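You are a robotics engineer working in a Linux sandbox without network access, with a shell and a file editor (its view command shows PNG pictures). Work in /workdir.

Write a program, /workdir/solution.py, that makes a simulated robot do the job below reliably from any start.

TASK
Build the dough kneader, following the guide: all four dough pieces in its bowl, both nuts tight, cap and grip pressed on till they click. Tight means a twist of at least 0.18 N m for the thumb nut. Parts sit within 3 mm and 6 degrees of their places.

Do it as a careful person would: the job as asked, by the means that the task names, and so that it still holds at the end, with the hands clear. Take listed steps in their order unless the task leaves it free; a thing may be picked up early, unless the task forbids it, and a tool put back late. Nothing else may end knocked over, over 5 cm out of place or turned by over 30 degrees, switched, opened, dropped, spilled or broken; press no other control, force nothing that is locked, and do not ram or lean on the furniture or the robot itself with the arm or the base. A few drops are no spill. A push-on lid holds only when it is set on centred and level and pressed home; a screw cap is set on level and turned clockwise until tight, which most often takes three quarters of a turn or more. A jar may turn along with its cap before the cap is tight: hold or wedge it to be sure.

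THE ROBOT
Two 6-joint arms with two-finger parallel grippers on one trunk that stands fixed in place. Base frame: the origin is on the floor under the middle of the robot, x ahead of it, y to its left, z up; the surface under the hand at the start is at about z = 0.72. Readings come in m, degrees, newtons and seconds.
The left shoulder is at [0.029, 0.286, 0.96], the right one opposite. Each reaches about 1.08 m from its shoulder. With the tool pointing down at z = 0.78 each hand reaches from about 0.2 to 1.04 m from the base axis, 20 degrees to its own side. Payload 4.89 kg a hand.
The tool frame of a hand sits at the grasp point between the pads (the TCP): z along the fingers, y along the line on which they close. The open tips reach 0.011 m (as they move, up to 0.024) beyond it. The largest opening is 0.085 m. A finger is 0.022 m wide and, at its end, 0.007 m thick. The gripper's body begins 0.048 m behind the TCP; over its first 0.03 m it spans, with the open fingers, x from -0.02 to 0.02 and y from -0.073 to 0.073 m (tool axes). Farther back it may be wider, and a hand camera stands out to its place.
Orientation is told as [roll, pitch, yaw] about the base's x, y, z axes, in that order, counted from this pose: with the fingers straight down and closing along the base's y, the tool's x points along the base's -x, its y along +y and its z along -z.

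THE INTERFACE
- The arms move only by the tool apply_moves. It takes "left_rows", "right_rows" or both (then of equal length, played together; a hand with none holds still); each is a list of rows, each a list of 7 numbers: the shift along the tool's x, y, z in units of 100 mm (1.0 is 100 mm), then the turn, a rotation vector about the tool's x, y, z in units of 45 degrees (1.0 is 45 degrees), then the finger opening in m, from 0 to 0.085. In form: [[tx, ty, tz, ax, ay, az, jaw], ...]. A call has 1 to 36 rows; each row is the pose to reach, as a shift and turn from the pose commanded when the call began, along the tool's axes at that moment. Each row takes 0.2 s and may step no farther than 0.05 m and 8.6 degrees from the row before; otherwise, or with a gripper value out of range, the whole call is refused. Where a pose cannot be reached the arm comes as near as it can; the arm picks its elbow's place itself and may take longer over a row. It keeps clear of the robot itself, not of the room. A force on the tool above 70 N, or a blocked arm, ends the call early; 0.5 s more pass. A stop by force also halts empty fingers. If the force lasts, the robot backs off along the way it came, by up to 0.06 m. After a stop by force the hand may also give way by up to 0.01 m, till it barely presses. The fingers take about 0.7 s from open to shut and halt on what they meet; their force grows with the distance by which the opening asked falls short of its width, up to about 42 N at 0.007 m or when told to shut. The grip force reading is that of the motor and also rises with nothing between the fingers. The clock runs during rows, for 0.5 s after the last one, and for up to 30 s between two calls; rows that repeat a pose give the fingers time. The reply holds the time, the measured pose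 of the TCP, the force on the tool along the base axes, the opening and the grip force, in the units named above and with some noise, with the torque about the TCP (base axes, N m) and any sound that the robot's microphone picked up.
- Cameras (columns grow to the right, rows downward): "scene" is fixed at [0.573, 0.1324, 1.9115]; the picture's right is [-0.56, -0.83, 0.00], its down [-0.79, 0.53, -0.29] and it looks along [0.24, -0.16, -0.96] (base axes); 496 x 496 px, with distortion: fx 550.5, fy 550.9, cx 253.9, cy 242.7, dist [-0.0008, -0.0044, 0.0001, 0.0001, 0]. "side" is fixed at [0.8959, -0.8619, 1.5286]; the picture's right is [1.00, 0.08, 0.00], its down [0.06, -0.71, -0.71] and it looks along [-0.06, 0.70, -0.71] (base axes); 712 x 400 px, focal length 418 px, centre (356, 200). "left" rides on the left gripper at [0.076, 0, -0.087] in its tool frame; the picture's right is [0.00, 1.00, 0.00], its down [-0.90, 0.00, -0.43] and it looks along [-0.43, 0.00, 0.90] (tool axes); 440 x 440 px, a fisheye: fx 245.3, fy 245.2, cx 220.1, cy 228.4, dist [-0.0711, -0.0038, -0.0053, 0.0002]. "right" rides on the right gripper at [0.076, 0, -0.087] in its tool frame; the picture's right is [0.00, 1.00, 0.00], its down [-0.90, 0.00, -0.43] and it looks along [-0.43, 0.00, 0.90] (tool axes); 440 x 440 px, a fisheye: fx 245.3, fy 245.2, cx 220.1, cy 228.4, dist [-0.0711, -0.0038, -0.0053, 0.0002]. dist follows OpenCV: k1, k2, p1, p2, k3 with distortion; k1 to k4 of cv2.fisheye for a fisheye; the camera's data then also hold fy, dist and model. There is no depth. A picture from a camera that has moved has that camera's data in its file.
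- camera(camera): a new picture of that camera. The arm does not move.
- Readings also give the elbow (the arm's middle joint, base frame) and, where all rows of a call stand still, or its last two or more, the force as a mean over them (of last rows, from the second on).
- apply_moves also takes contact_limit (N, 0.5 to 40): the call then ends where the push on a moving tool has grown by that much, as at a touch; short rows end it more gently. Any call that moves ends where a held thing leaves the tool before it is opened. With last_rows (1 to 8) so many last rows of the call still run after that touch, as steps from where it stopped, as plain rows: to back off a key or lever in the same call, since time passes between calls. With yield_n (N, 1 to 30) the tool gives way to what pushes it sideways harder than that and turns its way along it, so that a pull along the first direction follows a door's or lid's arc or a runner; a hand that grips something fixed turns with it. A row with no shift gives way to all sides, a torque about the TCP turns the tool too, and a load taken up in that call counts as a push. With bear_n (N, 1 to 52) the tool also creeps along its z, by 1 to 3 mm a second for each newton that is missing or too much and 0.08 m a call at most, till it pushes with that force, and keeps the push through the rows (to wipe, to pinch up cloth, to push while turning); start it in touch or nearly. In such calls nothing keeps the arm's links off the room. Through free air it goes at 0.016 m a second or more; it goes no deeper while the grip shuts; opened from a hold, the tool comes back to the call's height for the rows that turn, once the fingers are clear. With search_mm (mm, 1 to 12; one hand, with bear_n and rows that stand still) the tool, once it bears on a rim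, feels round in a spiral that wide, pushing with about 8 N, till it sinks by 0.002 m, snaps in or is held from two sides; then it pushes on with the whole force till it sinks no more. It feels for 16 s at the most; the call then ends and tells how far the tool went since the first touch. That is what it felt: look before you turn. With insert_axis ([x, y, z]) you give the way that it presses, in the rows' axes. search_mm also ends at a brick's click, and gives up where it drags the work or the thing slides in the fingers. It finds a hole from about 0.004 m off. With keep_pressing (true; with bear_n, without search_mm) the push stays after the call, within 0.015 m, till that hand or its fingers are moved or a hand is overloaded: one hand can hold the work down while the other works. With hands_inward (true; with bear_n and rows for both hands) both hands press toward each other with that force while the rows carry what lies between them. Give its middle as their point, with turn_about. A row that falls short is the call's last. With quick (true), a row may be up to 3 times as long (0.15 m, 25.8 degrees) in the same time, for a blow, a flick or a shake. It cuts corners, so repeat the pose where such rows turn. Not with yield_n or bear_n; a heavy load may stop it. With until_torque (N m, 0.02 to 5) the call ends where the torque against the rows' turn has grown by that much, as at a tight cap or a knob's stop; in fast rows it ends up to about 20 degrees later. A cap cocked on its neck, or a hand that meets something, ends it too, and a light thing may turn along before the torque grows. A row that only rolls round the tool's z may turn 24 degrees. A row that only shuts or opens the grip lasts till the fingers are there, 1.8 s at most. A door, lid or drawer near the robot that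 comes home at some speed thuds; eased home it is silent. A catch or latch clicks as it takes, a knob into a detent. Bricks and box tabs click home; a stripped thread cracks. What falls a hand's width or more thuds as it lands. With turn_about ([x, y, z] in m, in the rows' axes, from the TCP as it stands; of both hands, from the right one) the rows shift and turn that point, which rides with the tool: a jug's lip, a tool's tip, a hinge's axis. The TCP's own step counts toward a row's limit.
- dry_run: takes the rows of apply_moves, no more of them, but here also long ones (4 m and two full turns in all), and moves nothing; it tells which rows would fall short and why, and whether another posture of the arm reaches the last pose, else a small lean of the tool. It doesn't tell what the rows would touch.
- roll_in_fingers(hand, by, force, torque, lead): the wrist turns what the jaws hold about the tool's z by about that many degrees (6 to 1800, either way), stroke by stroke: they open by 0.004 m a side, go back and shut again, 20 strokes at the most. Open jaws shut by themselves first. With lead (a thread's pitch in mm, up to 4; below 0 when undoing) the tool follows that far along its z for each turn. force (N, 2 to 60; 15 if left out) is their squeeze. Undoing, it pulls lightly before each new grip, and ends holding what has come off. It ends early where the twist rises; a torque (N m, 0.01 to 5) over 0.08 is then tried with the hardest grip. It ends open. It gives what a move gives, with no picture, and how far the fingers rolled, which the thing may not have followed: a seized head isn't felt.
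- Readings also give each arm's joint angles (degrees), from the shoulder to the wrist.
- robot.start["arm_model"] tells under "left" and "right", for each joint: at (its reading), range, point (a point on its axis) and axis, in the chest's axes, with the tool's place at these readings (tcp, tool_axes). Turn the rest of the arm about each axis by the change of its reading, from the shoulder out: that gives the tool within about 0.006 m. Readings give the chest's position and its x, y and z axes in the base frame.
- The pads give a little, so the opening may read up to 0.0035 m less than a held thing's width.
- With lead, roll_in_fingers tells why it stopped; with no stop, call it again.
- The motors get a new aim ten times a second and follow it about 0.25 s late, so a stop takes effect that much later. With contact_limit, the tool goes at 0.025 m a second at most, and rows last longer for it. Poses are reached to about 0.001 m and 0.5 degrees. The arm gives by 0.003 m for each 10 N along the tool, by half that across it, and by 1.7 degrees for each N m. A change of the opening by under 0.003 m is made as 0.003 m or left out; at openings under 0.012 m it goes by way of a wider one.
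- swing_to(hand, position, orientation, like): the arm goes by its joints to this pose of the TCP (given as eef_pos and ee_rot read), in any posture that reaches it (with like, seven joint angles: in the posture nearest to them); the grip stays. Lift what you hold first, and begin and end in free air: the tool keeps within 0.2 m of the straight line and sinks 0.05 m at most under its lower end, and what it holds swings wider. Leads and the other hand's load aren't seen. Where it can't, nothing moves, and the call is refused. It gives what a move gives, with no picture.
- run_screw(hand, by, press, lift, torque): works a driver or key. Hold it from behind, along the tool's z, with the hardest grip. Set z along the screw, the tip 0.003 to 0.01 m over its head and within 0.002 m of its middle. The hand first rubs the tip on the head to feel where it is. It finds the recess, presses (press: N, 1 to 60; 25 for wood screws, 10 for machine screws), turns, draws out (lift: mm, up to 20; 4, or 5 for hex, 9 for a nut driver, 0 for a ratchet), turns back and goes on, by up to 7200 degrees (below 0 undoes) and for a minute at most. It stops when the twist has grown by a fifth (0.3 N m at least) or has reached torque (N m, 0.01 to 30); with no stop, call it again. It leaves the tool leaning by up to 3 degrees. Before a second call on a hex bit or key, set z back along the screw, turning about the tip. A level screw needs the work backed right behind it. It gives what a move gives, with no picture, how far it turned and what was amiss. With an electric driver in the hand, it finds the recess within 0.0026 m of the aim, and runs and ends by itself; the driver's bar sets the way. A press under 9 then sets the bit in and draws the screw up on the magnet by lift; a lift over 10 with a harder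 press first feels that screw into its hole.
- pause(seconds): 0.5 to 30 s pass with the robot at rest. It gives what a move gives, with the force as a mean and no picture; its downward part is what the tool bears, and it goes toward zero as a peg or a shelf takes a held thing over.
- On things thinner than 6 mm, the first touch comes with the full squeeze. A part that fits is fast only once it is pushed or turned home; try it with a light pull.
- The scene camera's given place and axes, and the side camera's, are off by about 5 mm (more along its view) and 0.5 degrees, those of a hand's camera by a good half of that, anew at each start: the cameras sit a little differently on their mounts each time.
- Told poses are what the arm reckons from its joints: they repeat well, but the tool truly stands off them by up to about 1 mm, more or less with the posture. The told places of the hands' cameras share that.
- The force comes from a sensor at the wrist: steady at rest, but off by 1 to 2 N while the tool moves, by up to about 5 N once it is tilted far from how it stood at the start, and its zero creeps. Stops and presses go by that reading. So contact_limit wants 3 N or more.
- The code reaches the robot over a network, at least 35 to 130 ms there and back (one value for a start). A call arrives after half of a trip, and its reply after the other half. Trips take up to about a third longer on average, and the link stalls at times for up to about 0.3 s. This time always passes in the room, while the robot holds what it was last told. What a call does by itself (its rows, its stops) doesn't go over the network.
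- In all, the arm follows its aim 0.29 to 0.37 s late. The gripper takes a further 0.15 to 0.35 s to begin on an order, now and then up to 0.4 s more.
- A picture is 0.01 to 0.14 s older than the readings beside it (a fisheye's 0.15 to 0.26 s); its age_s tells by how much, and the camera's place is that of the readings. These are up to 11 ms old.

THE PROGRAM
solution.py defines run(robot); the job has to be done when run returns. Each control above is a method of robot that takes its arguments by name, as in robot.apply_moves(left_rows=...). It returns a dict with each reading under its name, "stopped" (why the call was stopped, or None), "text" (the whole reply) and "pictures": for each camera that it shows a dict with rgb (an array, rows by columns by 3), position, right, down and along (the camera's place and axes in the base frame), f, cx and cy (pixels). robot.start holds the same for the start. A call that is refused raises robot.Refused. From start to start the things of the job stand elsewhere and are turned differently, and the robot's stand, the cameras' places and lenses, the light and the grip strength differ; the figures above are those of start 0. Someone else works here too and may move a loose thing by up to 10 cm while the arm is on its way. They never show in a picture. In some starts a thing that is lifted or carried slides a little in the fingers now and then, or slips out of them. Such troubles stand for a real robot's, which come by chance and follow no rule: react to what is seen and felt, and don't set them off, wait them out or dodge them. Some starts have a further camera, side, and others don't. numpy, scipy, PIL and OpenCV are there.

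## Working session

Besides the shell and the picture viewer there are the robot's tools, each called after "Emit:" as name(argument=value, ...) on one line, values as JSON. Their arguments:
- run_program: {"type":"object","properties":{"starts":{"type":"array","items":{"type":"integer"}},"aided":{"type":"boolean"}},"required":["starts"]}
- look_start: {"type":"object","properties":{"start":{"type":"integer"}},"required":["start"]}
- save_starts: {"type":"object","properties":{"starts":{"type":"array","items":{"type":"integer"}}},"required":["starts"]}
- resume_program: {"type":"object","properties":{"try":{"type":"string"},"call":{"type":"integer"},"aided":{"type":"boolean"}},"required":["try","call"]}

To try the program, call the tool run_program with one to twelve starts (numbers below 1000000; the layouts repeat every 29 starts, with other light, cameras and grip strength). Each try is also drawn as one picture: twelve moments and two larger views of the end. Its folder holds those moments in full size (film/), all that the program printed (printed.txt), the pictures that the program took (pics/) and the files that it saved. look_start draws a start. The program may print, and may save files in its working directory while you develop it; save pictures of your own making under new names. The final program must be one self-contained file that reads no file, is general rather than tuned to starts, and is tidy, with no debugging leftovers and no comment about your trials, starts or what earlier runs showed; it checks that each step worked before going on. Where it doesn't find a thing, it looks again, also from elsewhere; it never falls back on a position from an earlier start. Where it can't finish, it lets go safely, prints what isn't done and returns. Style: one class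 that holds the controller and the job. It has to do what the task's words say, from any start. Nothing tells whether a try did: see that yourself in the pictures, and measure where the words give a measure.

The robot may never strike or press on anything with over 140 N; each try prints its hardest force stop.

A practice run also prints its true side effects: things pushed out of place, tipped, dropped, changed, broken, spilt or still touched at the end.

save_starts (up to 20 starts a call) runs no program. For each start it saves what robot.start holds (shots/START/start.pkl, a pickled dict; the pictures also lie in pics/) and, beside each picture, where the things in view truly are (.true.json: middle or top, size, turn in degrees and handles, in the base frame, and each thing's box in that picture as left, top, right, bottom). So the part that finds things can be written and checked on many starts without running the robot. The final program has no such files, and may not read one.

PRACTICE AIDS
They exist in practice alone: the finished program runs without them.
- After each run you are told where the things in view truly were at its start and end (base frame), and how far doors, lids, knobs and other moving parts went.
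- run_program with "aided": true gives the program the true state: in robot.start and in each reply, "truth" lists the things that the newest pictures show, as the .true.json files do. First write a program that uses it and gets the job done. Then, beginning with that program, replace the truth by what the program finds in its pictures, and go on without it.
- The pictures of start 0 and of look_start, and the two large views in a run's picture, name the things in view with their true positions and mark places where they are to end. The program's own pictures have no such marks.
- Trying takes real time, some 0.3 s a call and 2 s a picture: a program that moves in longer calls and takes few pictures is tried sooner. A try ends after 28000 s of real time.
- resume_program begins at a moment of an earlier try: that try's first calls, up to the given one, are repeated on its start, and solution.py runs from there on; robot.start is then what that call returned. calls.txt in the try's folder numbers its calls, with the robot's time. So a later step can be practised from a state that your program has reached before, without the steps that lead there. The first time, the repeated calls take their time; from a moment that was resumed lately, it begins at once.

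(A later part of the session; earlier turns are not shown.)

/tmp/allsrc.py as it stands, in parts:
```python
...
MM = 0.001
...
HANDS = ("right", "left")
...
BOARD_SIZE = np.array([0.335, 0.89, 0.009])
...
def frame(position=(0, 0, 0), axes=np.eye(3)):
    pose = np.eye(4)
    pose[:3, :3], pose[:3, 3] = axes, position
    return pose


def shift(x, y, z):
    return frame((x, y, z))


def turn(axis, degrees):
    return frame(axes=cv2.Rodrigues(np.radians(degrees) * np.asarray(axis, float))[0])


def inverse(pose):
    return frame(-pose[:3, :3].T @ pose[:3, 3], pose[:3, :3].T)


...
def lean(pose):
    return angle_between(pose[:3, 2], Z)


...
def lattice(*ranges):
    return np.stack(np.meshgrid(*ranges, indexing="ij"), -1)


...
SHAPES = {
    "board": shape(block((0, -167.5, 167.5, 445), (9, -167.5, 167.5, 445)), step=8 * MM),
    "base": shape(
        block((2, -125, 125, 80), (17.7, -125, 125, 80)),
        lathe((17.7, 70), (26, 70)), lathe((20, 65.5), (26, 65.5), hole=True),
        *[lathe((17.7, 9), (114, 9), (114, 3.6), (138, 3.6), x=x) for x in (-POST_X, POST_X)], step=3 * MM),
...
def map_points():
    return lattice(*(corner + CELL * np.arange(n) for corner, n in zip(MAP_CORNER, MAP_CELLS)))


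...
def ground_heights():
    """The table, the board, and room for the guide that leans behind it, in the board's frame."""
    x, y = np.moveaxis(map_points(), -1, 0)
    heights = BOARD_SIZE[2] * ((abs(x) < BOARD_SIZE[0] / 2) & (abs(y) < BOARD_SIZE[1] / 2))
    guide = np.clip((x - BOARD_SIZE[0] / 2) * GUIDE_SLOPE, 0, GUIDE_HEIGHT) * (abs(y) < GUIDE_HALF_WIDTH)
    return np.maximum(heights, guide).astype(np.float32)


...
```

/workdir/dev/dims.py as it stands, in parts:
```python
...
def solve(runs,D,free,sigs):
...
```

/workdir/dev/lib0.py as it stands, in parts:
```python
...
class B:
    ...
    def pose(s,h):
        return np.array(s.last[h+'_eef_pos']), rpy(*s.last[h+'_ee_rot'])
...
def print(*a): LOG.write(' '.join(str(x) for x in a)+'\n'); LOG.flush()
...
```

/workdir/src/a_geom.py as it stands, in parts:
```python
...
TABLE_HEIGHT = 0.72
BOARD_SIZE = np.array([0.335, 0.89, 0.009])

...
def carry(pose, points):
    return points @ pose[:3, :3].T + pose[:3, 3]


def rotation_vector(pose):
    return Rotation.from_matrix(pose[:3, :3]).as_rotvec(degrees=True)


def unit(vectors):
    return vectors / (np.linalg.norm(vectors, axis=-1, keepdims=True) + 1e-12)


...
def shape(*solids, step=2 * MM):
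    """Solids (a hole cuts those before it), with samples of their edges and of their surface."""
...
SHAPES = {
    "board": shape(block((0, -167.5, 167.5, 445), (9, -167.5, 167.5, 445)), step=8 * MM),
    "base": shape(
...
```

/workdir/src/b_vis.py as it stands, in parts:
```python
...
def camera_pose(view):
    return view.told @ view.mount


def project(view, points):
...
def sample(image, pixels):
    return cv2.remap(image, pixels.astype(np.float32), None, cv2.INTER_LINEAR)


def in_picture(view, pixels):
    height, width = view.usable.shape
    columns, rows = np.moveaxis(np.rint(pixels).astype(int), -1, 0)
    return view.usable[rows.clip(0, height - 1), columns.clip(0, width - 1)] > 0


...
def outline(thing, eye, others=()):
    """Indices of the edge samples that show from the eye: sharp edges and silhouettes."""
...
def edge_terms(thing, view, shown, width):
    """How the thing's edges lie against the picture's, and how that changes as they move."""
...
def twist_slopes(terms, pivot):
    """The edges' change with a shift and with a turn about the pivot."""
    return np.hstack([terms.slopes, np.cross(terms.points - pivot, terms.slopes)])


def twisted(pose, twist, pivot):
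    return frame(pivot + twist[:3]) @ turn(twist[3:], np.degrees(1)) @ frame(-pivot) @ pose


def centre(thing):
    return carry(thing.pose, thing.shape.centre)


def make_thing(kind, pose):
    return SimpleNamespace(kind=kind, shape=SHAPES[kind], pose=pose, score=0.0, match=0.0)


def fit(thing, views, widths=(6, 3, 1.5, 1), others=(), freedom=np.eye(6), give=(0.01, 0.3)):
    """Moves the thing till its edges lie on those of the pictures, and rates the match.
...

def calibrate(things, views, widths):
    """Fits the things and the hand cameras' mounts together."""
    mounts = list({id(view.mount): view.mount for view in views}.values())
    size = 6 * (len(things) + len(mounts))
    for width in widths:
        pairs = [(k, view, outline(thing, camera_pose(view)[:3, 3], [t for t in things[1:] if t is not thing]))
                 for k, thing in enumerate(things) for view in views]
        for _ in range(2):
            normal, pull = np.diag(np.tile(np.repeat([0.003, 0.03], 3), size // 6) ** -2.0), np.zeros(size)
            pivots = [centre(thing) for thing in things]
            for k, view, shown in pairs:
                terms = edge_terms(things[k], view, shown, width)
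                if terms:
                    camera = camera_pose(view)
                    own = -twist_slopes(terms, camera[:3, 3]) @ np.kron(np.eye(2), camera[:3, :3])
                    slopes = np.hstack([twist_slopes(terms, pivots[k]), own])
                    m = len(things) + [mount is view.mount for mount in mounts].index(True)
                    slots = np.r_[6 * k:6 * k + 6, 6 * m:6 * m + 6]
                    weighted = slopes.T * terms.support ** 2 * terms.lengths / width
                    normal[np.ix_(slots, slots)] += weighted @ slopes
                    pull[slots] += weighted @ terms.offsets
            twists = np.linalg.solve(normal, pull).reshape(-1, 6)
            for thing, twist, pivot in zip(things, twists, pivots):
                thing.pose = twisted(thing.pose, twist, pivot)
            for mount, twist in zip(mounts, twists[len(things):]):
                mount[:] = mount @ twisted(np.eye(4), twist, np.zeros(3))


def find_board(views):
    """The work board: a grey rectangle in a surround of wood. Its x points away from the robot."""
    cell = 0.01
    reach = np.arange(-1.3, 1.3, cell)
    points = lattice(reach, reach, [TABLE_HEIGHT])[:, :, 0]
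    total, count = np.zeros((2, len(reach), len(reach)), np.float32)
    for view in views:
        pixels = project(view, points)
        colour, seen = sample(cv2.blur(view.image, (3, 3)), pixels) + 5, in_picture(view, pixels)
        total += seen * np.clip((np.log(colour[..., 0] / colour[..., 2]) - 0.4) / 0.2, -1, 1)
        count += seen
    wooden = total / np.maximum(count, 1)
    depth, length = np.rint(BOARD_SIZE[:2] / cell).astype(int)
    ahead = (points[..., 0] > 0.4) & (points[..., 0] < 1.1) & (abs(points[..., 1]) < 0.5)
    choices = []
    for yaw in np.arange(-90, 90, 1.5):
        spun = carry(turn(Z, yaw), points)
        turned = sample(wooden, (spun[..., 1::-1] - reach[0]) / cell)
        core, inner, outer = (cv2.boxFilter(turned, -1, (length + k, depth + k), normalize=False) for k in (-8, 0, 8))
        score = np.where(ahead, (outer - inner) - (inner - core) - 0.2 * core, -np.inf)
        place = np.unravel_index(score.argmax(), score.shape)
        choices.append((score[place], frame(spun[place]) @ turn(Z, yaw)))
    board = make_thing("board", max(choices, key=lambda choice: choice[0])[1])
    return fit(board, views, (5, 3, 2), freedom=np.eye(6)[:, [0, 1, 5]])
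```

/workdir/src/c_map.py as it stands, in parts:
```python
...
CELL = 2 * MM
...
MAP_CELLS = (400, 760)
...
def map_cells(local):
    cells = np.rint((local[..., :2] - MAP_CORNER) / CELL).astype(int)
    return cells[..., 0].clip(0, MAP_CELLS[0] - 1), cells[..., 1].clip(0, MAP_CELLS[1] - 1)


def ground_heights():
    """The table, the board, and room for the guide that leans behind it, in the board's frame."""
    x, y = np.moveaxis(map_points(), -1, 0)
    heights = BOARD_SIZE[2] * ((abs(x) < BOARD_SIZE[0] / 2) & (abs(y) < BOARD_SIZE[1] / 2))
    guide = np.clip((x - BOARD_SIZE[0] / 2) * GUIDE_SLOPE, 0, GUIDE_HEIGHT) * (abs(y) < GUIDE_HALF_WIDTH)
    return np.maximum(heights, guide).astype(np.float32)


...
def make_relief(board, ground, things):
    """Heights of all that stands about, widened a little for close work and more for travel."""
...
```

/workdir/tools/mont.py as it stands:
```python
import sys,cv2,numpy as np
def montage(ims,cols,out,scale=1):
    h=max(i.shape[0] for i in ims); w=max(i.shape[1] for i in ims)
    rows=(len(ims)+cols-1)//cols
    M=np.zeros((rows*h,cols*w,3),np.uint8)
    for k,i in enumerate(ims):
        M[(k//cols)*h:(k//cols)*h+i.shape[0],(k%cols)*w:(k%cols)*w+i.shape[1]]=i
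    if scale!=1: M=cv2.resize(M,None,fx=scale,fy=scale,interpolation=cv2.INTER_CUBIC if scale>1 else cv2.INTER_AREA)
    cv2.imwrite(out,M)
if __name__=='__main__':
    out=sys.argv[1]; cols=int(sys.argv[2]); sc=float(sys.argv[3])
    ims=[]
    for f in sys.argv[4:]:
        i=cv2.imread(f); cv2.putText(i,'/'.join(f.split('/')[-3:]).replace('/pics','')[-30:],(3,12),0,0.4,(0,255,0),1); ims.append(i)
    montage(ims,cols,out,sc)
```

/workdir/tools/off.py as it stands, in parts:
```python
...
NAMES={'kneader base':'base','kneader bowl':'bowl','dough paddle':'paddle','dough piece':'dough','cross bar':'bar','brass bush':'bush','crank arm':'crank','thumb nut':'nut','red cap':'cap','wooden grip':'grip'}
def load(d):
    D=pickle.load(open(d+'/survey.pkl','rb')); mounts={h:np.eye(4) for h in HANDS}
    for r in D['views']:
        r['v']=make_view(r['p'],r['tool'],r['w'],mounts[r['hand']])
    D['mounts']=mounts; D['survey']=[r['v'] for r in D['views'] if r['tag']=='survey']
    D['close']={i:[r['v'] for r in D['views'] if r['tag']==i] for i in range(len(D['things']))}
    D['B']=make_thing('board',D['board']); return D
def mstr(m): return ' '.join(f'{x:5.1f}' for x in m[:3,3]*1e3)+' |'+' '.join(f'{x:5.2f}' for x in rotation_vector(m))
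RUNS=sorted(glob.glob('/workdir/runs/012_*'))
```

```bash
cd /workdir; python3 - <<'E'
p='src/a_geom.py'; s=open(p).read()
s=s.replace('[0.335, 0.89, 0.009]','[0.33, 0.88, 0.009]').replace('(0, -167.5, 167.5, 445), (9, -167.5, 167.5, 445)','(0, -165, 165, 440), (9, -165, 165, 440)')
open(p,'w').write(s)
p='src/b_vis.py'; s=open(p).read()
a=s.index('def calibrate'); b=s.index('def find_board')
s=s[:a]+'''def calibrate(board, parts, views, widths):
    """Fits the board, which lies level on the table, the parts and the hand cameras' mounts together."""
    things = [board, *parts]
    mounts = list({id(view.mount): view.mount for view in views}.values())
    stiffness = np.tile(np.repeat([0.003, 0.03], 3) ** -2.0, (len(things) + len(mounts), 1))
    stiffness[0, 2:5] = 1e14
    stiffness[len(things):] = 20 * np.repeat([0.003, 0.005], 3) ** -2.0
    for width in widths:
        pairs = [(k, view, outline(thing, camera_pose(view)[:3, 3], [part for part in parts if part is not thing]))
                 for k, thing in enumerate(things) for view in views if in_sight(thing, view)]
        for _ in range(2):
            strain = np.zeros_like(stiffness)
            strain[len(things):] = [(*mount[:3, 3], *np.radians(rotation_vector(mount))) for mount in mounts]
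            normal, pull = np.diag(stiffness.ravel()), -(stiffness * strain).ravel()
            pivots = [centre(thing) for thing in things]
            for k, view, shown in pairs:
                terms = edge_terms(things[k], view, shown, width)
                if terms:
                    camera = camera_pose(view)
                    own = -twist_slopes(terms, camera[:3, 3]) @ np.kron(np.eye(2), camera[:3, :3])
                    slopes = np.hstack([twist_slopes(terms, pivots[k]), own])
                    m = len(things) + [mount is view.mount for mount in mounts].index(True)
                    slots = np.r_[6 * k:6 * k + 6, 6 * m:6 * m + 6]
                    weighted = slopes.T * terms.support ** 2 * terms.lengths / width
                    normal[np.ix_(slots, slots)] += weighted @ slopes
                    pull[slots] += weighted @ terms.offsets
            twists = np.linalg.solve(normal, pull).reshape(-1, 6)
            for thing, twist, pivot in zip(things, twists, pivots):
                thing.pose = twisted(thing.pose, twist, pivot)
            for mount, twist in zip(mounts, twists[len(things):]):
                mount[:] = mount @ twisted(np.eye(4), twist, np.zeros(3))


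'''+s[b:]
s=s.replace('''def make_thing''','''def in_sight(thing, view):
    return in_picture(view, project(view, carry(thing.pose, thing.shape.points[::20]))).mean() > 0.2


def make_thing''')
open(p,'w').write(s)
E
cat > /tmp/t.py <<'E'
import sys; sys.path.insert(0,'/workdir/tools')
from off import *
ims=[]
for d in RUNS:
    D=load(d); b=D['B']; V=D['survey']
    calibrate(b,[],V,(8,5,3,2,1.5,1)); fit(b,V,(1,),freedom=np.eye(6)[:,[0,1,5]])
    print(d[-7:],b.pose[:3,3].round(4),round(b.match,2),'R',mstr(D['mounts']['right']),'L',mstr(D['mounts']['left']))
    pickle.dump((b.pose,D['mounts']),open('/tmp/cal_'+d[-2:]+'.pkl','wb'))
    g=map_points()[30:340,90:680]; P=carry(b.pose,np.dstack([g,ground_heights()[30:340,90:680].clip(0,0.009)+0.012]))
    tot=0;cnt=0
    for v in V:
        px=project(v,P); w=in_picture(v,px)*np.clip(unit(camera_pose(v)[:3,3]-P)[...,2]-0.6,0,1)
        c=sample(v.image,px); m=(abs(g[...,0])<.16)&(abs(g[...,1])<.43)&(w>0); c=c/np.median(c[m],0)*128
        tot=tot+c*w[...,None]; cnt=cnt+w
    ims.append((tot/(cnt[...,None]+1e-6)).clip(0,255).astype(np.uint8)[::-1,::-1,::-1])
montage(ims,3,'v/a.png')
E
python3 /tmp/t.py
```

```text
start29 [ 0.9234 -0.0508  0.72  ] 0.53 R   2.2   1.3   0.2 | 0.13  0.13  0.03 L  -1.3  -0.7  -4.2 |-0.03 -0.16  0.22
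start30 [ 0.5466 -0.5474  0.72  ] 0.64 R  -0.1   0.5   0.3 |-0.15 -0.14 -0.38 L   0.0   0.0   0.0 | 0.00  0.00  0.00
start31 [ 0.8221 -0.1499  0.72  ] 0.55 R   2.2   2.3  -0.7 |-0.05  0.04 -0.15 L  -0.3  -2.0  -0.5 | 0.08 -0.19  0.11
start34 [ 0.8228 -0.1502  0.72  ] 0.62 R   1.7  -0.2   0.3 |-0.23  0.09 -0.07 L   0.4  -2.2  -3.5 | 0.04  0.08 -0.07
start36 [ 0.8216 -0.1498  0.72  ] 0.6 R   2.8   2.0  -4.1 |-0.27 -0.08  0.11 L   0.4   1.9   4.6 |-0.13 -0.15  0.09
start38 [ 0.8732 -0.0503  0.72  ] 0.58 R  -0.9  -0.7   5.9 | 0.11 -0.05 -0.03 L  -0.9  -0.2  -0.0 |-0.13 -0.09 -0.26
start40 [ 0.8233 -0.05    0.72  ] 0.64 R   3.9   1.9   2.3 |-0.12 -0.11 -0.48 L  -0.1  -4.0   5.3 |-0.16 -0.18 -0.08
start43 [ 0.9225 -0.1505  0.72  ] 0.53 R  -0.4   1.4   4.1 |-0.16  0.16 -0.11 L   1.9  -3.5  -1.6 | 0.06 -0.21 -0.40
start44 [ 0.8224 -0.0996  0.72  ] 0.51 R   1.4   0.4  -6.4 | 0.10  0.06 -0.53 L   1.8   2.4   2.9 |-0.29  0.25 -0.25
start52 [ 0.8222 -0.1497  0.72  ] 0.63 R   0.8  -1.9   2.7 |-0.08 -0.12 -0.01 L   2.5  -0.9  -1.8 | 0.02 -0.16 -0.06
start53 [ 0.822  -0.0502  0.72  ] 0.65 R   3.7  -1.9   1.1 |-0.00 -0.04 -0.05 L  -1.5   0.9 -11.7 | 0.04  0.30 -0.21
start55 [ 0.8704 -0.1002  0.72  ] 0.57 R  -1.2   3.1   1.0 |-0.25  0.14 -0.25 L   1.9   1.2   1.5 |-0.02  0.07  0.36
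```

View /workdir/v/a.png

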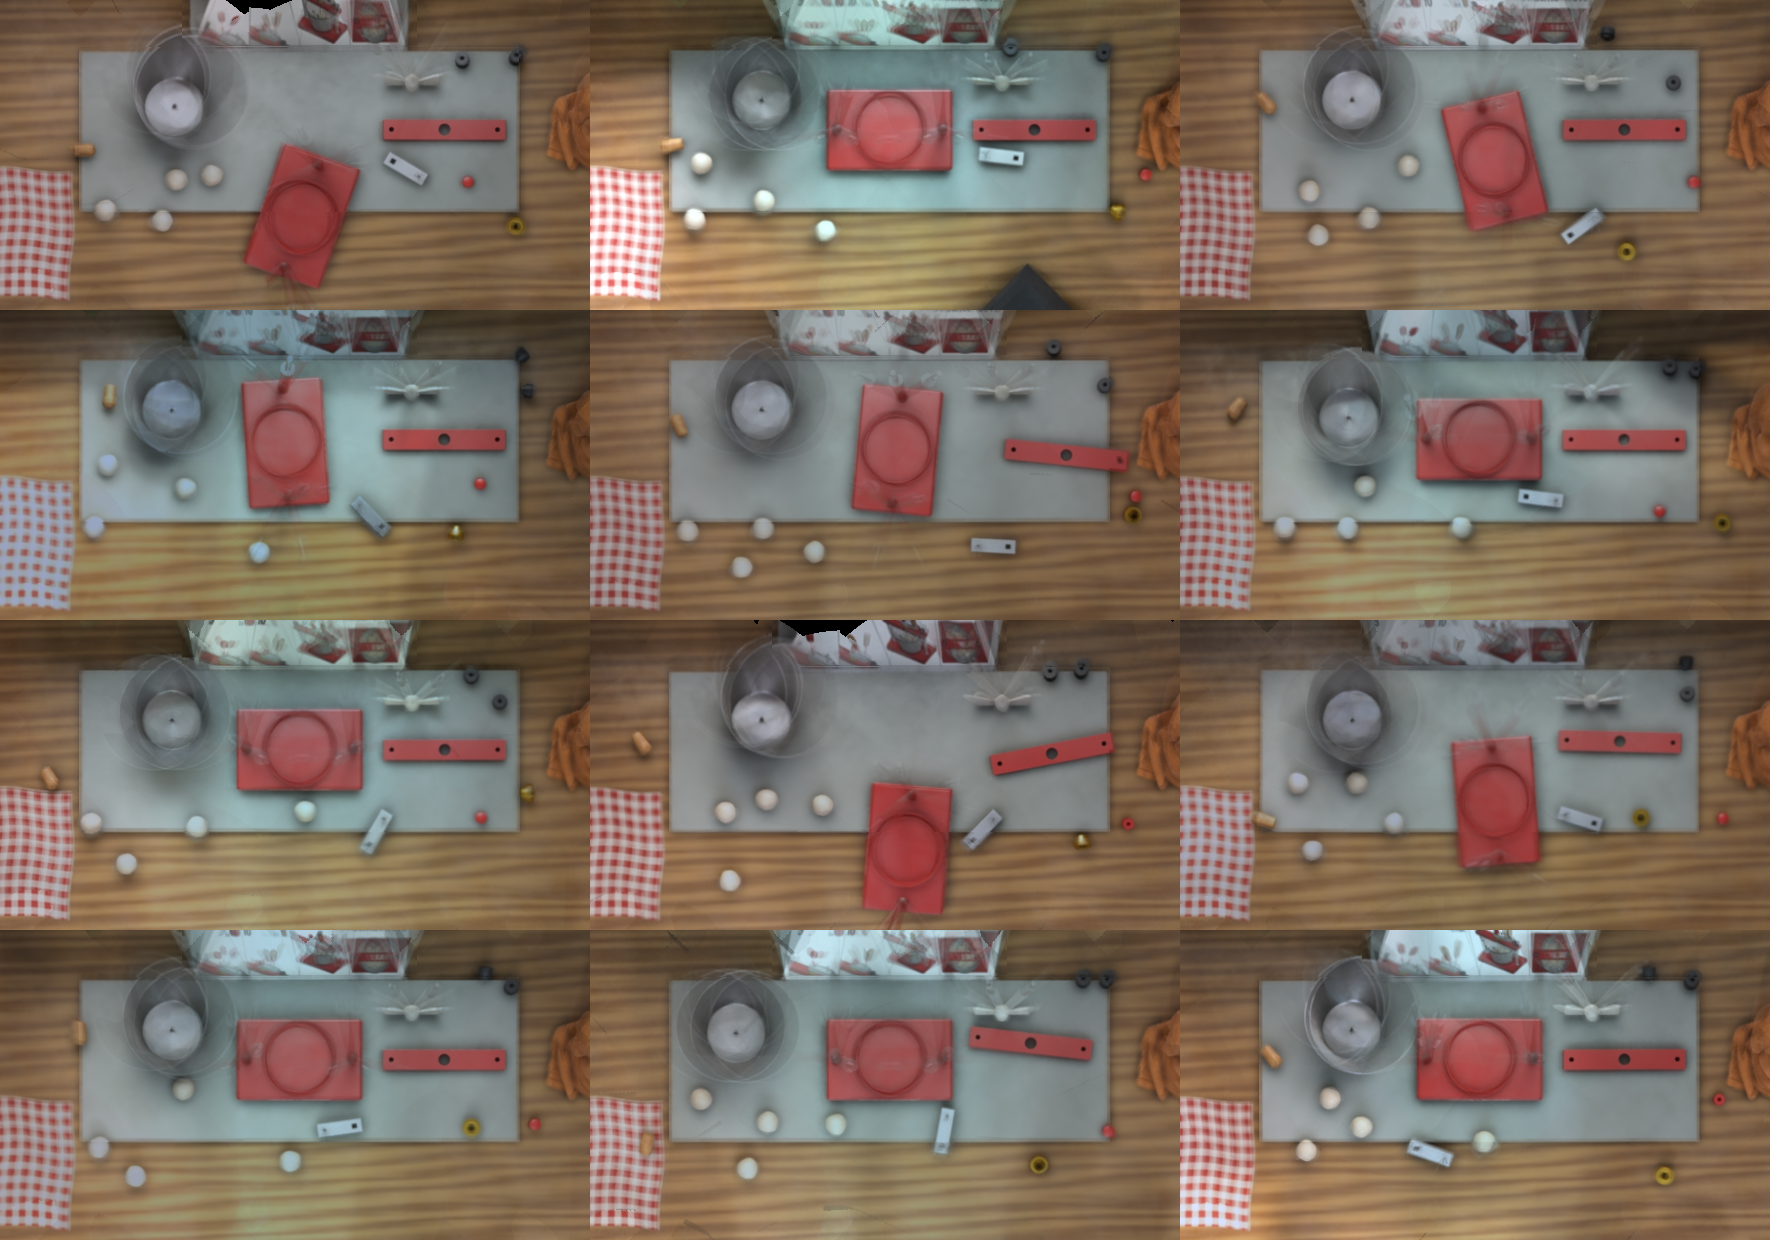

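```bash
cd /workdir; cat > src/d_find.py <<'E'


# ---------------------------------------------------------------- finding parts

# How each part may rest (turns about its x and then its y), and after how many degrees it looks the same.
RESTS = {
    "base": [(0, 0, 180)], "bowl": [(0, 0, 0)], "dough": [(0, 0, 0)], "bar": [(0, 0, 180), (90, 0, 180)],
    "paddle": [(0, 0, 180), (96, 0, 360)],
    "crank": [(0, 0, 360), (90, 0, 360), (-90, 0, 360), (180, -16, 360), (0, -90, 360)],
    "nut": [(0, 0, 0), (180, 0, 0), (90, 0, 360), (45, 0, 360)],
    "bush": [(0, 0, 0), (180, 0, 0), (90, 0, 360), (61, 0, 360)],
    "cap": [(0, 0, 0), (180, 0, 0), (90, 0, 360)],
    "grip": [(0, 0, 0), (180, 0, 0), (86, 0, 360)],
}
# The logarithms of brightness, red to green and green to blue against the board, and how much they vary.
COLOURS = {
    "base": ((-0.3, 0.9, 0), (0.5, 0.4, 0.3)), "bar": ((-0.3, 0.9, 0), (0.5, 0.4, 0.3)),
    "bowl": ((0, 0, 0), (0.8, 0.3, 0.3)), "paddle": ((0, 0, 0), (0.6, 0.2, 0.2)),
    "crank": ((0.1, 0, 0), (0.6, 0.15, 0.2)), "dough": ((0.25, 0.05, 0), (0.3, 0.12, 0.15)),
    "nut": ((-0.8, 0, 0), (0.35, 0.15, 0.2)), "bush": ((-0.5, 0.25, 0.9), (0.5, 0.15, 0.4)),
    "cap": ((-0.4, 0.95, 0), (0.5, 0.35, 0.25)), "grip": ((-0.25, 0.4, 0.45), (0.4, 0.15, 0.2)),
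}
LAYER = 4 * MM


def resting(kind, about_x, about_y, yaw):
    """The part's pose at rest on a floor at z = 0, with its middle over the origin."""
    axes = turn(Z, yaw) @ turn(Y, about_y) @ turn(X, about_x)
    middle = carry(axes, SHAPES[kind].centre)
    return shift(-middle[0], -middle[1], -carry(axes, SHAPES[kind].points)[:, 2].min()) @ axes


def rest_poses(kind):
    step = min(np.degrees(6 * MM / SHAPES[kind].radius), 20)
    return [resting(kind, about_x, about_y, yaw) for about_x, about_y, period in RESTS[kind]
            for yaw in np.linspace(0, period, int(period / step) or 1, endpoint=False)]


def board_colour(board, view):
    points = carry(board.pose, lattice(*(np.linspace(-0.45, 0.45, 40) * size for size in BOARD_SIZE[:2]), [BOARD_SIZE[2]])[:, :, 0])
    pixels = project(view, points)
    colours = sample(view.image, pixels)[in_picture(view, pixels)] + 3
    colours = colours[colours[:, 0] < 1.4 * colours[:, 2]]
    return np.median(colours, 0) if len(colours) > 20 else np.array([150, 150, 140], np.float32)


def make_mosaic(board, views, low, high):
    """The views laid over a window of the map, from which colours and edges at any height are read."""
    first, last = map_cells(np.array(low)), map_cells(np.array(high))
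    window = np.s_[first[0]:last[0] + 1, first[1]:last[1] + 1]
    floor = cv2.GaussianBlur(np.minimum(ground_heights(False), BOARD_SIZE[2]), (0, 0), 4)[window]
    mosaic = SimpleNamespace(board=board, views=views, window=window, layers={},
                             floor=np.dstack([map_points()[window], floor]))
    total, weights = 0, 1e-6
    for view in views:
        colour, weight = laid_flat(mosaic, view, 12 * MM)
        total, weights = total + weight[..., None] * (colour + 3) / board_colour(board, view), weights + weight
    red, green, blue = np.moveaxis(np.log(total / weights[..., None] + 0.01), -1, 0)
    mosaic.colour = np.dstack([np.log((np.exp(red) + np.exp(green) + np.exp(blue)) / 3), red - green, green - blue])
    return mosaic


def laid_flat(mosaic, view, height):
    """The view's colours at this height over the mosaic's floor, and how well it sees each place."""
    rows, columns = mosaic.floor.shape[:2]
    coarse = cv2.resize(mosaic.floor, (columns // 3, rows // 3), interpolation=cv2.INTER_LINEAR)
    points = carry(mosaic.board.pose, coarse + height * Z)
    pixels = project(view, points)
    weight = in_picture(view, pixels) * np.clip(unit(camera_pose(view)[:3, 3] - points)[..., 2] - 0.55, 0, 0.3)
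    pixels, weight = (cv2.resize(grid.astype(np.float32), (columns, rows)) for grid in (pixels, weight))
    return sample(view.image, pixels), weight


def edge_layer(mosaic, level):
    """Edges on which the views agree at this level, as cosine and sine of twice their direction."""
    if level not in mosaic.layers:
        total, weights = 0, 0.05
        for view in mosaic.views:
            colour, weight = laid_flat(mosaic, view, level * LAYER)
            colour = cv2.log(cv2.GaussianBlur(colour, (0, 0), 0.7) + 30)
            by_x, by_y = (cv2.Sobel(colour, -1, *order, scale=1 / 8) for order in ((0, 1), (1, 0)))
            xx, yy, xy = (cv2.transform(a * b, np.ones((1, 3))) for a, b in ((by_x, by_x), (by_y, by_y), (by_x, by_y)))
            total = total + np.stack([xx - yy, 2 * xy]) * (weight / (xx + yy + 0.06 ** 2))
            weights = weights + weight
        mosaic.layers[level] = np.pad(total / weights, ((0, 0), (80, 80), (80, 80)))
    return mosaic.layers[level]


def edge_response(mosaic, kind, rest):
    """At each place of the mosaic, how well the edges suit the part resting so."""
    model = make_thing(kind, rest)
    shown = outline(model, 3.0 * Z)
    points, spans = carry(rest, model.shape.points[shown]), model.shape.spans[shown] @ rest[:3, :3].T
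    lengths = np.cumsum(np.hypot(*spans.T[:2]) * (points[:, 2] < 0.09))
    picks = np.searchsorted(lengths, (np.arange(60) + 0.5) / 60 * lengths[-1])
    rows, columns = mosaic.floor.shape[:2]
    response = np.zeros((rows, columns), np.float32)
    for point, span in zip(points[picks], spans[picks]):
        row, column = np.rint(point[:2] / CELL).astype(int) + 80
        layer = edge_layer(mosaic, round(point[2] / LAYER))[:, row:row + rows, column:column + columns]
        twice = 2 * np.arctan2(span[1], span[0])
        for channel, factor in zip(layer, (-np.cos(twice), -np.sin(twice))):
            cv2.scaleAdd(channel, factor / len(picks), response, response)
    return response


def colour_likeness(mosaic, kind):
    mean, spread = COLOURS[kind]
    likeness = np.exp(-0.5 * np.sum(((mosaic.colour - mean) / spread) ** 2, -1)).astype(np.float32)
    return cv2.GaussianBlur(likeness, (0, 0), 2.5)


def search(mosaic, kind, known, places=3, tries=4):
    """The likeliest finds of a kind of part apart from the known things, best first, each with its rating."""
    board = mosaic.board
    taken = make_relief(board, np.zeros(MAP_CELLS, np.float32), known).near[mosaic.window] > 0
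    free = ~taken & (ground_heights()[mosaic.window] < 0.02)
    likeness = colour_likeness(mosaic, kind)
    rests = rest_poses(kind)
    responses = np.array([edge_response(mosaic, kind, rest).astype(np.float16) for rest in rests])
    rating = responses.max(0).astype(np.float32) * (0.25 + likeness) * free
    finds = []
    for _ in range(places):
        row, column = np.unravel_index(rating.argmax(), rating.shape)
        if rating[row, column] <= 0:
            break
        near = np.linalg.norm(mosaic.floor - mosaic.floor[row, column], axis=-1) < 4 * CELL
        nearby, spots = responses[:, near], mosaic.floor[near]
        guesses = [make_thing(kind, board.pose @ frame(spots[nearby[k].argmax()]) @ rests[k])
                   for k in np.argsort(-nearby.max(1))[:tries]]
        views = sorted((view for view in mosaic.views if in_sight(guesses[0], view)),
                       key=lambda view: np.linalg.norm(camera_pose(view)[:3, 3] - centre(guesses[0])))[:5]
        if views:
            best = max((fit(guess, views, (4, 2, 1), known) for guess in guesses), key=lambda guess: guess.score)
            best.likeness = likeness[row, column]
            best.rating = best.match * (0.25 + best.likeness)
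            finds.append(best)
        rating[np.linalg.norm(mosaic.floor - mosaic.floor[row, column], axis=-1) < 0.022] = 0
    return sorted(finds, key=lambda find: -find.rating)
E
python3 - <<'E'
p='/workdir/src/c_map.py'; s=open(p).read()
s=s.replace('def ground_heights():','def ground_heights(with_guide=True):').replace('np.maximum(heights, guide).astype','np.maximum(heights, guide * with_guide).astype')
open(p,'w').write(s)
E
cat > /tmp/t.py <<'E'
import sys; sys.path.insert(0,'/workdir/tools')
from off import *
C={}
for d in RUNS:
    D=load(d); b=D['B']; V=D['survey']; b.pose,m=pickle.load(open('/tmp/cal_'+d[-2:]+'.pkl','rb'))
    for h in HANDS: D['mounts'][h][:]=m[h]
    M=make_mosaic(b,V,(-0.36,-0.58),(0.25,0.58))
    for t in D['things']:
        l=carry(inverse(b.pose),np.array(t['centre'])); m=np.linalg.norm(M.floor[...,:2]-l[:2],axis=-1)<0.009
        C.setdefault(NAMES[t['name']],[]).append(np.median(M.colour[m],0))
for k,v in C.items(): v=np.array(v); print(k,v.mean(0).round(2),v.std(0).round(2),v.min(0).round(2),v.max(0).round(2))
E
python3 /tmp/t.py
```

```text
base [-0.17  0.8  -0.01] [0.1  0.11 0.01] [-0.36  0.67 -0.03] [0.04 0.99 0.  ]
bowl [ 0.02  0.02 -0.05] [0.05 0.01 0.02] [-0.07 -0.01 -0.11] [ 0.16  0.04 -0.02]
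paddle [0.08 0.05 0.02] [0.11 0.01 0.02] [-0.1   0.03 -0.01] [0.27 0.06 0.06]
dough [0.33 0.01 0.  ] [0.11 0.03 0.05] [ 0.15 -0.06 -0.14] [0.66 0.09 0.07]
bar [-0.86  0.16  0.01] [0.12 0.04 0.01] [-1.14  0.11 -0.01] [-0.64  0.23  0.04]
bush [-0.57  0.25  0.85] [0.35 0.08 0.22] [-1.2   0.14  0.42] [-0.08  0.42  1.15]
crank [ 0.23 -0.01 -0.06] [0.12 0.01 0.02] [-0.03 -0.02 -0.09] [ 0.39  0.01 -0.03]
nut [-0.9   0.02 -0.05] [0.22 0.01 0.02] [-1.28  0.01 -0.1 ] [-0.48  0.04 -0.01]
cap [-0.37  1.    0.03] [0.07 0.05 0.01] [-0.45  0.88  0.02] [-0.24  1.1   0.06]
grip [-0.02  0.27  0.34] [0.11 0.06 0.04] [-0.25  0.12  0.25] [0.16 0.32 0.4 ]
```

```bash
cd /workdir; python3 - <<'E'
p='/workdir/src/d_find.py'; s=open(p).read()
a=s.index('COLOURS = {'); b=s.index('LAYER =')
s=s[:a]+'''COLOURS = {
    "base": ((-0.25, 0.85, 0), (0.5, 0.35, 0.2)), "bar": ((-0.25, 0.85, 0), (0.5, 0.35, 0.2)),
    "bowl": ((0, 0, 0), (0.6, 0.2, 0.2)), "paddle": ((0.05, 0.03, 0), (0.5, 0.15, 0.15)),
    "crank": ((0.2, 0, -0.05), (0.5, 0.12, 0.15)), "dough": ((0.35, 0.02, 0), (0.25, 0.1, 0.15)),
    "nut": ((-0.85, 0.02, -0.05), (0.35, 0.12, 0.15)), "bush": ((-0.4, 0.23, 0.95), (0.6, 0.15, 0.35)),
    "cap": ((-0.35, 0.95, 0), (0.4, 0.3, 0.2)), "grip": ((-0.05, 0.29, 0.36), (0.35, 0.12, 0.14)),
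}
'''+s[b:]
s=s.replace("return cv2.GaussianBlur(likeness, (0, 0), 2.5)","return cv2.GaussianBlur(likeness, (0, 0), min(0.25 * SHAPES[kind].radius / CELL, 8))")
open(p,'w').write(s)
E
cat > /tmp/det.py <<'E'
import sys; sys.path.insert(0,'/workdir/tools')
from off import *
cv2.setNumThreads(1)
for d in RUNS[int(sys.argv[1])::2]:
    D=load(d); b=D['B']; V=D['survey']; b.pose,m=pickle.load(open('/tmp/cal_'+d[-2:]+'.pkl','rb'))
    for h in HANDS: D['mounts'][h][:]=m[h]
    t0=time.time(); M=make_mosaic(b,V,(-0.36,-0.58),(0.25,0.58)); known=[]; out=[]
    for k,n in (('base',1),('bowl',1),('bar',1),('paddle',1),('dough',4),('crank',1),('nut',2),('bush',1),('cap',1),('grip',1)):
        F=search(M,k,known,n+2); known+=F[:n]; s=k
        for i,f in enumerate(F[:n+1]):
            e,t=min(((np.linalg.norm(centre(f)-t['centre']),t) for t in D['things'] if NAMES[t['name']]==k),key=lambda a:a[0])
            if i==0 or i>=n-1 or e>0.004: s+=f' {"|" if i==n else ""}{f.match:.2f},{f.likeness:.1f}'+(f'[e{e*1e3:.0f} {lean(f.pose):.0f}/{t["tilt"]}]' if i<n and (e>0.003 or (abs(lean(f.pose)-t['tilt'])>10 and k!='dough')) else '')
        out.append(s)
    pickle.dump([(t.kind,t.pose) for t in known],open('/tmp/det_'+d[-2:]+'.pkl','wb'))
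    print(d[-2:],'; '.join(out),round(time.time()-t0),flush=True)
E
export OMP_NUM_THREADS=1 OPENBLAS_NUM_THREADS=1; python3 /tmp/det.py 0 > /tmp/o0 & sleep 1; python3 /tmp/det.py 1 > /tmp/o1; wait; cat /tmp/o0 /tmp/o1
```

```text
29 base 0.45,0.9 |0.34,0.9; bowl 0.55,0.9 |0.31,0.9; bar 0.74,0.5 |0.53,0.6; paddle 0.54,0.9 |0.22,0.8; dough 0.62,0.8 0.48,0.7 |0.29,0.4; crank 0.65,0.9 |0.45,0.9; nut 0.72,0.6 0.47,0.9[e4 39/0] |0.42,0.4; bush 0.67,0.7 |0.24,0.4; cap 0.59,0.8[e3 180/0] |0.30,0.5; grip 0.54,0.7 |0.21,0.9 20
31 base 0.49,1.0 |0.31,1.0; bowl 0.59,0.9 |0.29,0.9; bar 0.72,0.6 |0.51,0.7; paddle 0.54,0.9 |0.23,0.7; dough 0.61,0.8 0.51,0.7 |0.41,0.2; crank 0.67,0.7 |0.56,0.7; nut 0.74,0.8 0.46,0.6[e4 44/90] |0.31,0.4; bush 0.69,0.8 |0.29,0.2; cap 0.56,0.9[e3 180/0] |0.51,0.5; grip 0.50,0.8 |0.26,0.8 20
36 base 0.47,0.9[e3 0/0] |0.38,0.9; bowl 0.56,0.9 |0.32,0.9; bar 0.70,0.6 |0.49,0.8; paddle 0.52,0.9 |0.22,0.8; dough 0.64,0.8 0.54,0.8 |0.39,0.3; crank 0.65,0.7 |0.35,0.5; nut 0.71,0.8 0.63,0.8 |0.39,0.5; bush 0.56,0.3 |0.32,0.2; cap 0.54,0.9[e3 178/0] |0.51,0.5; grip 0.51,0.8 |0.26,0.8 20
40 base 0.45,0.9 |0.28,0.9; bowl 0.58,1.0 |0.31,1.0; bar 0.70,0.6 |0.50,0.7; paddle 0.55,0.9 |0.19,0.6; dough 0.63,0.9[e5 1/163] 0.49,0.8 |0.40,0.4; crank 0.54,0.8 |0.31,0.7; nut 0.68,0.9 0.65,0.8 |0.37,0.4; bush 0.48,0.6 |0.34,0.1; cap 0.53,0.8[e2 179/0] |0.53,0.4; grip 0.56,0.7 |0.28,0.9 21
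44 base 0.40,0.9 |0.28,1.0; bowl 0.49,0.9 |0.22,0.9; bar 0.68,0.6 |0.47,0.7; paddle 0.45,0.8 |0.23,0.5; dough 0.60,0.8 0.49,0.5 |0.38,0.5; crank 0.45,0.9[e3 2/0] |0.33,0.6; nut 0.44,0.9[e2 42/0] 0.28,0.8[e166 92/0] |0.29,0.6; bush 0.57,0.7 |0.32,0.2; cap 0.46,0.8[e3 179/0] |0.48,0.4; grip 0.21,0.9[e588 85/85] |0.19,0.9 22
53 base 0.47,0.9 |0.32,0.9; bowl 0.62,1.0 |0.34,1.0; bar 0.71,0.6 |0.46,0.7; paddle 0.54,0.9 |0.23,0.9; dough 0.61,0.9 0.54,0.7 |0.23,0.7; crank 0.62,0.9 |0.34,0.8; nut 0.63,0.8 0.42,0.8[e4 39/0] |0.28,0.5; bush 0.56,0.4 |0.31,0.2; cap 0.52,0.9[e3 180/0] |0.52,0.5; grip 0.49,0.9 |0.24,0.9 22
30 base 0.42,0.8 |0.31,0.8; bowl 0.55,0.9 |0.29,0.9; bar 0.69,0.6 |0.49,0.7; paddle 0.55,0.8 |0.19,0.7; dough 0.63,0.5[e4 4/116] 0.62,0.5 |0.25,0.8; crank 0.53,0.8 |0.30,0.8; nut 0.47,0.8[e5 31/0] 0.42,0.8[e4 31/0] |0.36,0.6; bush 0.48,0.8 |0.31,0.2; cap 0.53,0.8[e3 179/0] |0.44,0.2; grip 0.54,0.6 |0.25,0.9 21
34 base 0.45,0.9 |0.30,0.8; bowl 0.48,0.9 |0.25,0.9; bar 0.74,0.6 |0.53,0.8; paddle 0.54,0.8 |0.20,0.5; dough 0.58,0.6 0.36,0.6 |0.31,0.5; crank 0.53,0.8 |0.29,0.6; nut 0.34,0.8[e207 100/90] 0.30,0.8[e259 96/90] |0.33,0.6; bush 0.27,0.5[e5 6/60] |0.28,0.2; cap 0.57,0.8[e2 180/0] |0.58,0.0; grip 0.26,0.9[e645 86/86] |0.18,0.9 20
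38 base 0.43,0.9 |0.24,0.9; bowl 0.54,1.0 |0.18,1.0; bar 0.65,0.6 |0.47,0.7; paddle 0.46,0.9 |0.22,0.6; dough 0.57,0.8 0.53,0.7 |0.38,0.5; crank 0.53,0.8 |0.30,0.6; nut 0.58,0.8 0.60,0.7 |0.27,0.7; bush 0.56,0.7 |0.35,0.2; cap 0.50,0.8[e2 179/0] |0.46,0.5; grip 0.46,0.7 |0.25,0.9 21
43 base 0.46,0.9 |0.28,0.9; bowl 0.56,0.9 |0.28,0.9; bar 0.69,0.6 |0.46,0.8; paddle 0.55,0.9 |0.18,0.5; dough 0.59,0.9 0.50,0.8 |0.40,0.2; crank 0.60,0.8 |0.28,0.6; nut 0.67,0.7 0.37,0.8[e6 37/0] |0.43,0.4; bush 0.28,0.4[e5 6/60] |0.32,0.2; cap 0.66,0.6 |0.50,0.5; grip 0.43,0.8 |0.22,0.9 21
52 base 0.45,0.9 |0.33,0.9; bowl 0.60,0.9 |0.32,0.9; bar 0.71,0.6 |0.50,0.7; paddle 0.53,0.9 |0.19,0.9; dough 0.60,0.9 0.50,0.6 |0.38,0.6; crank 0.63,0.9 |0.31,0.9; nut 0.44,0.8[e2 37/0] 0.28,0.8[e5 53/52] |0.44,0.4; bush 0.70,0.8 |0.28,0.2; cap 0.54,0.9[e2 179/0] |0.42,0.4; grip 0.46,0.8 |0.25,0.9 22
55 base 0.48,0.9 |0.26,1.0; bowl 0.57,0.9 |0.26,0.9; bar 0.72,0.6 |0.48,0.7; paddle 0.59,0.9 |0.22,0.8; dough 0.58,0.8 0.58,0.7 |0.25,0.7; crank 0.57,0.8[e3 6/11] |0.28,0.7; nut 0.46,0.7[e2 46/0] 0.34,0.8 |0.32,0.4; bush 0.66,0.8[e4 1/0] |0.31,0.2; cap 0.66,0.7[e3 180/180] |0.39,0.4; grip 0.52,0.8 |0.22,1.0 22
```

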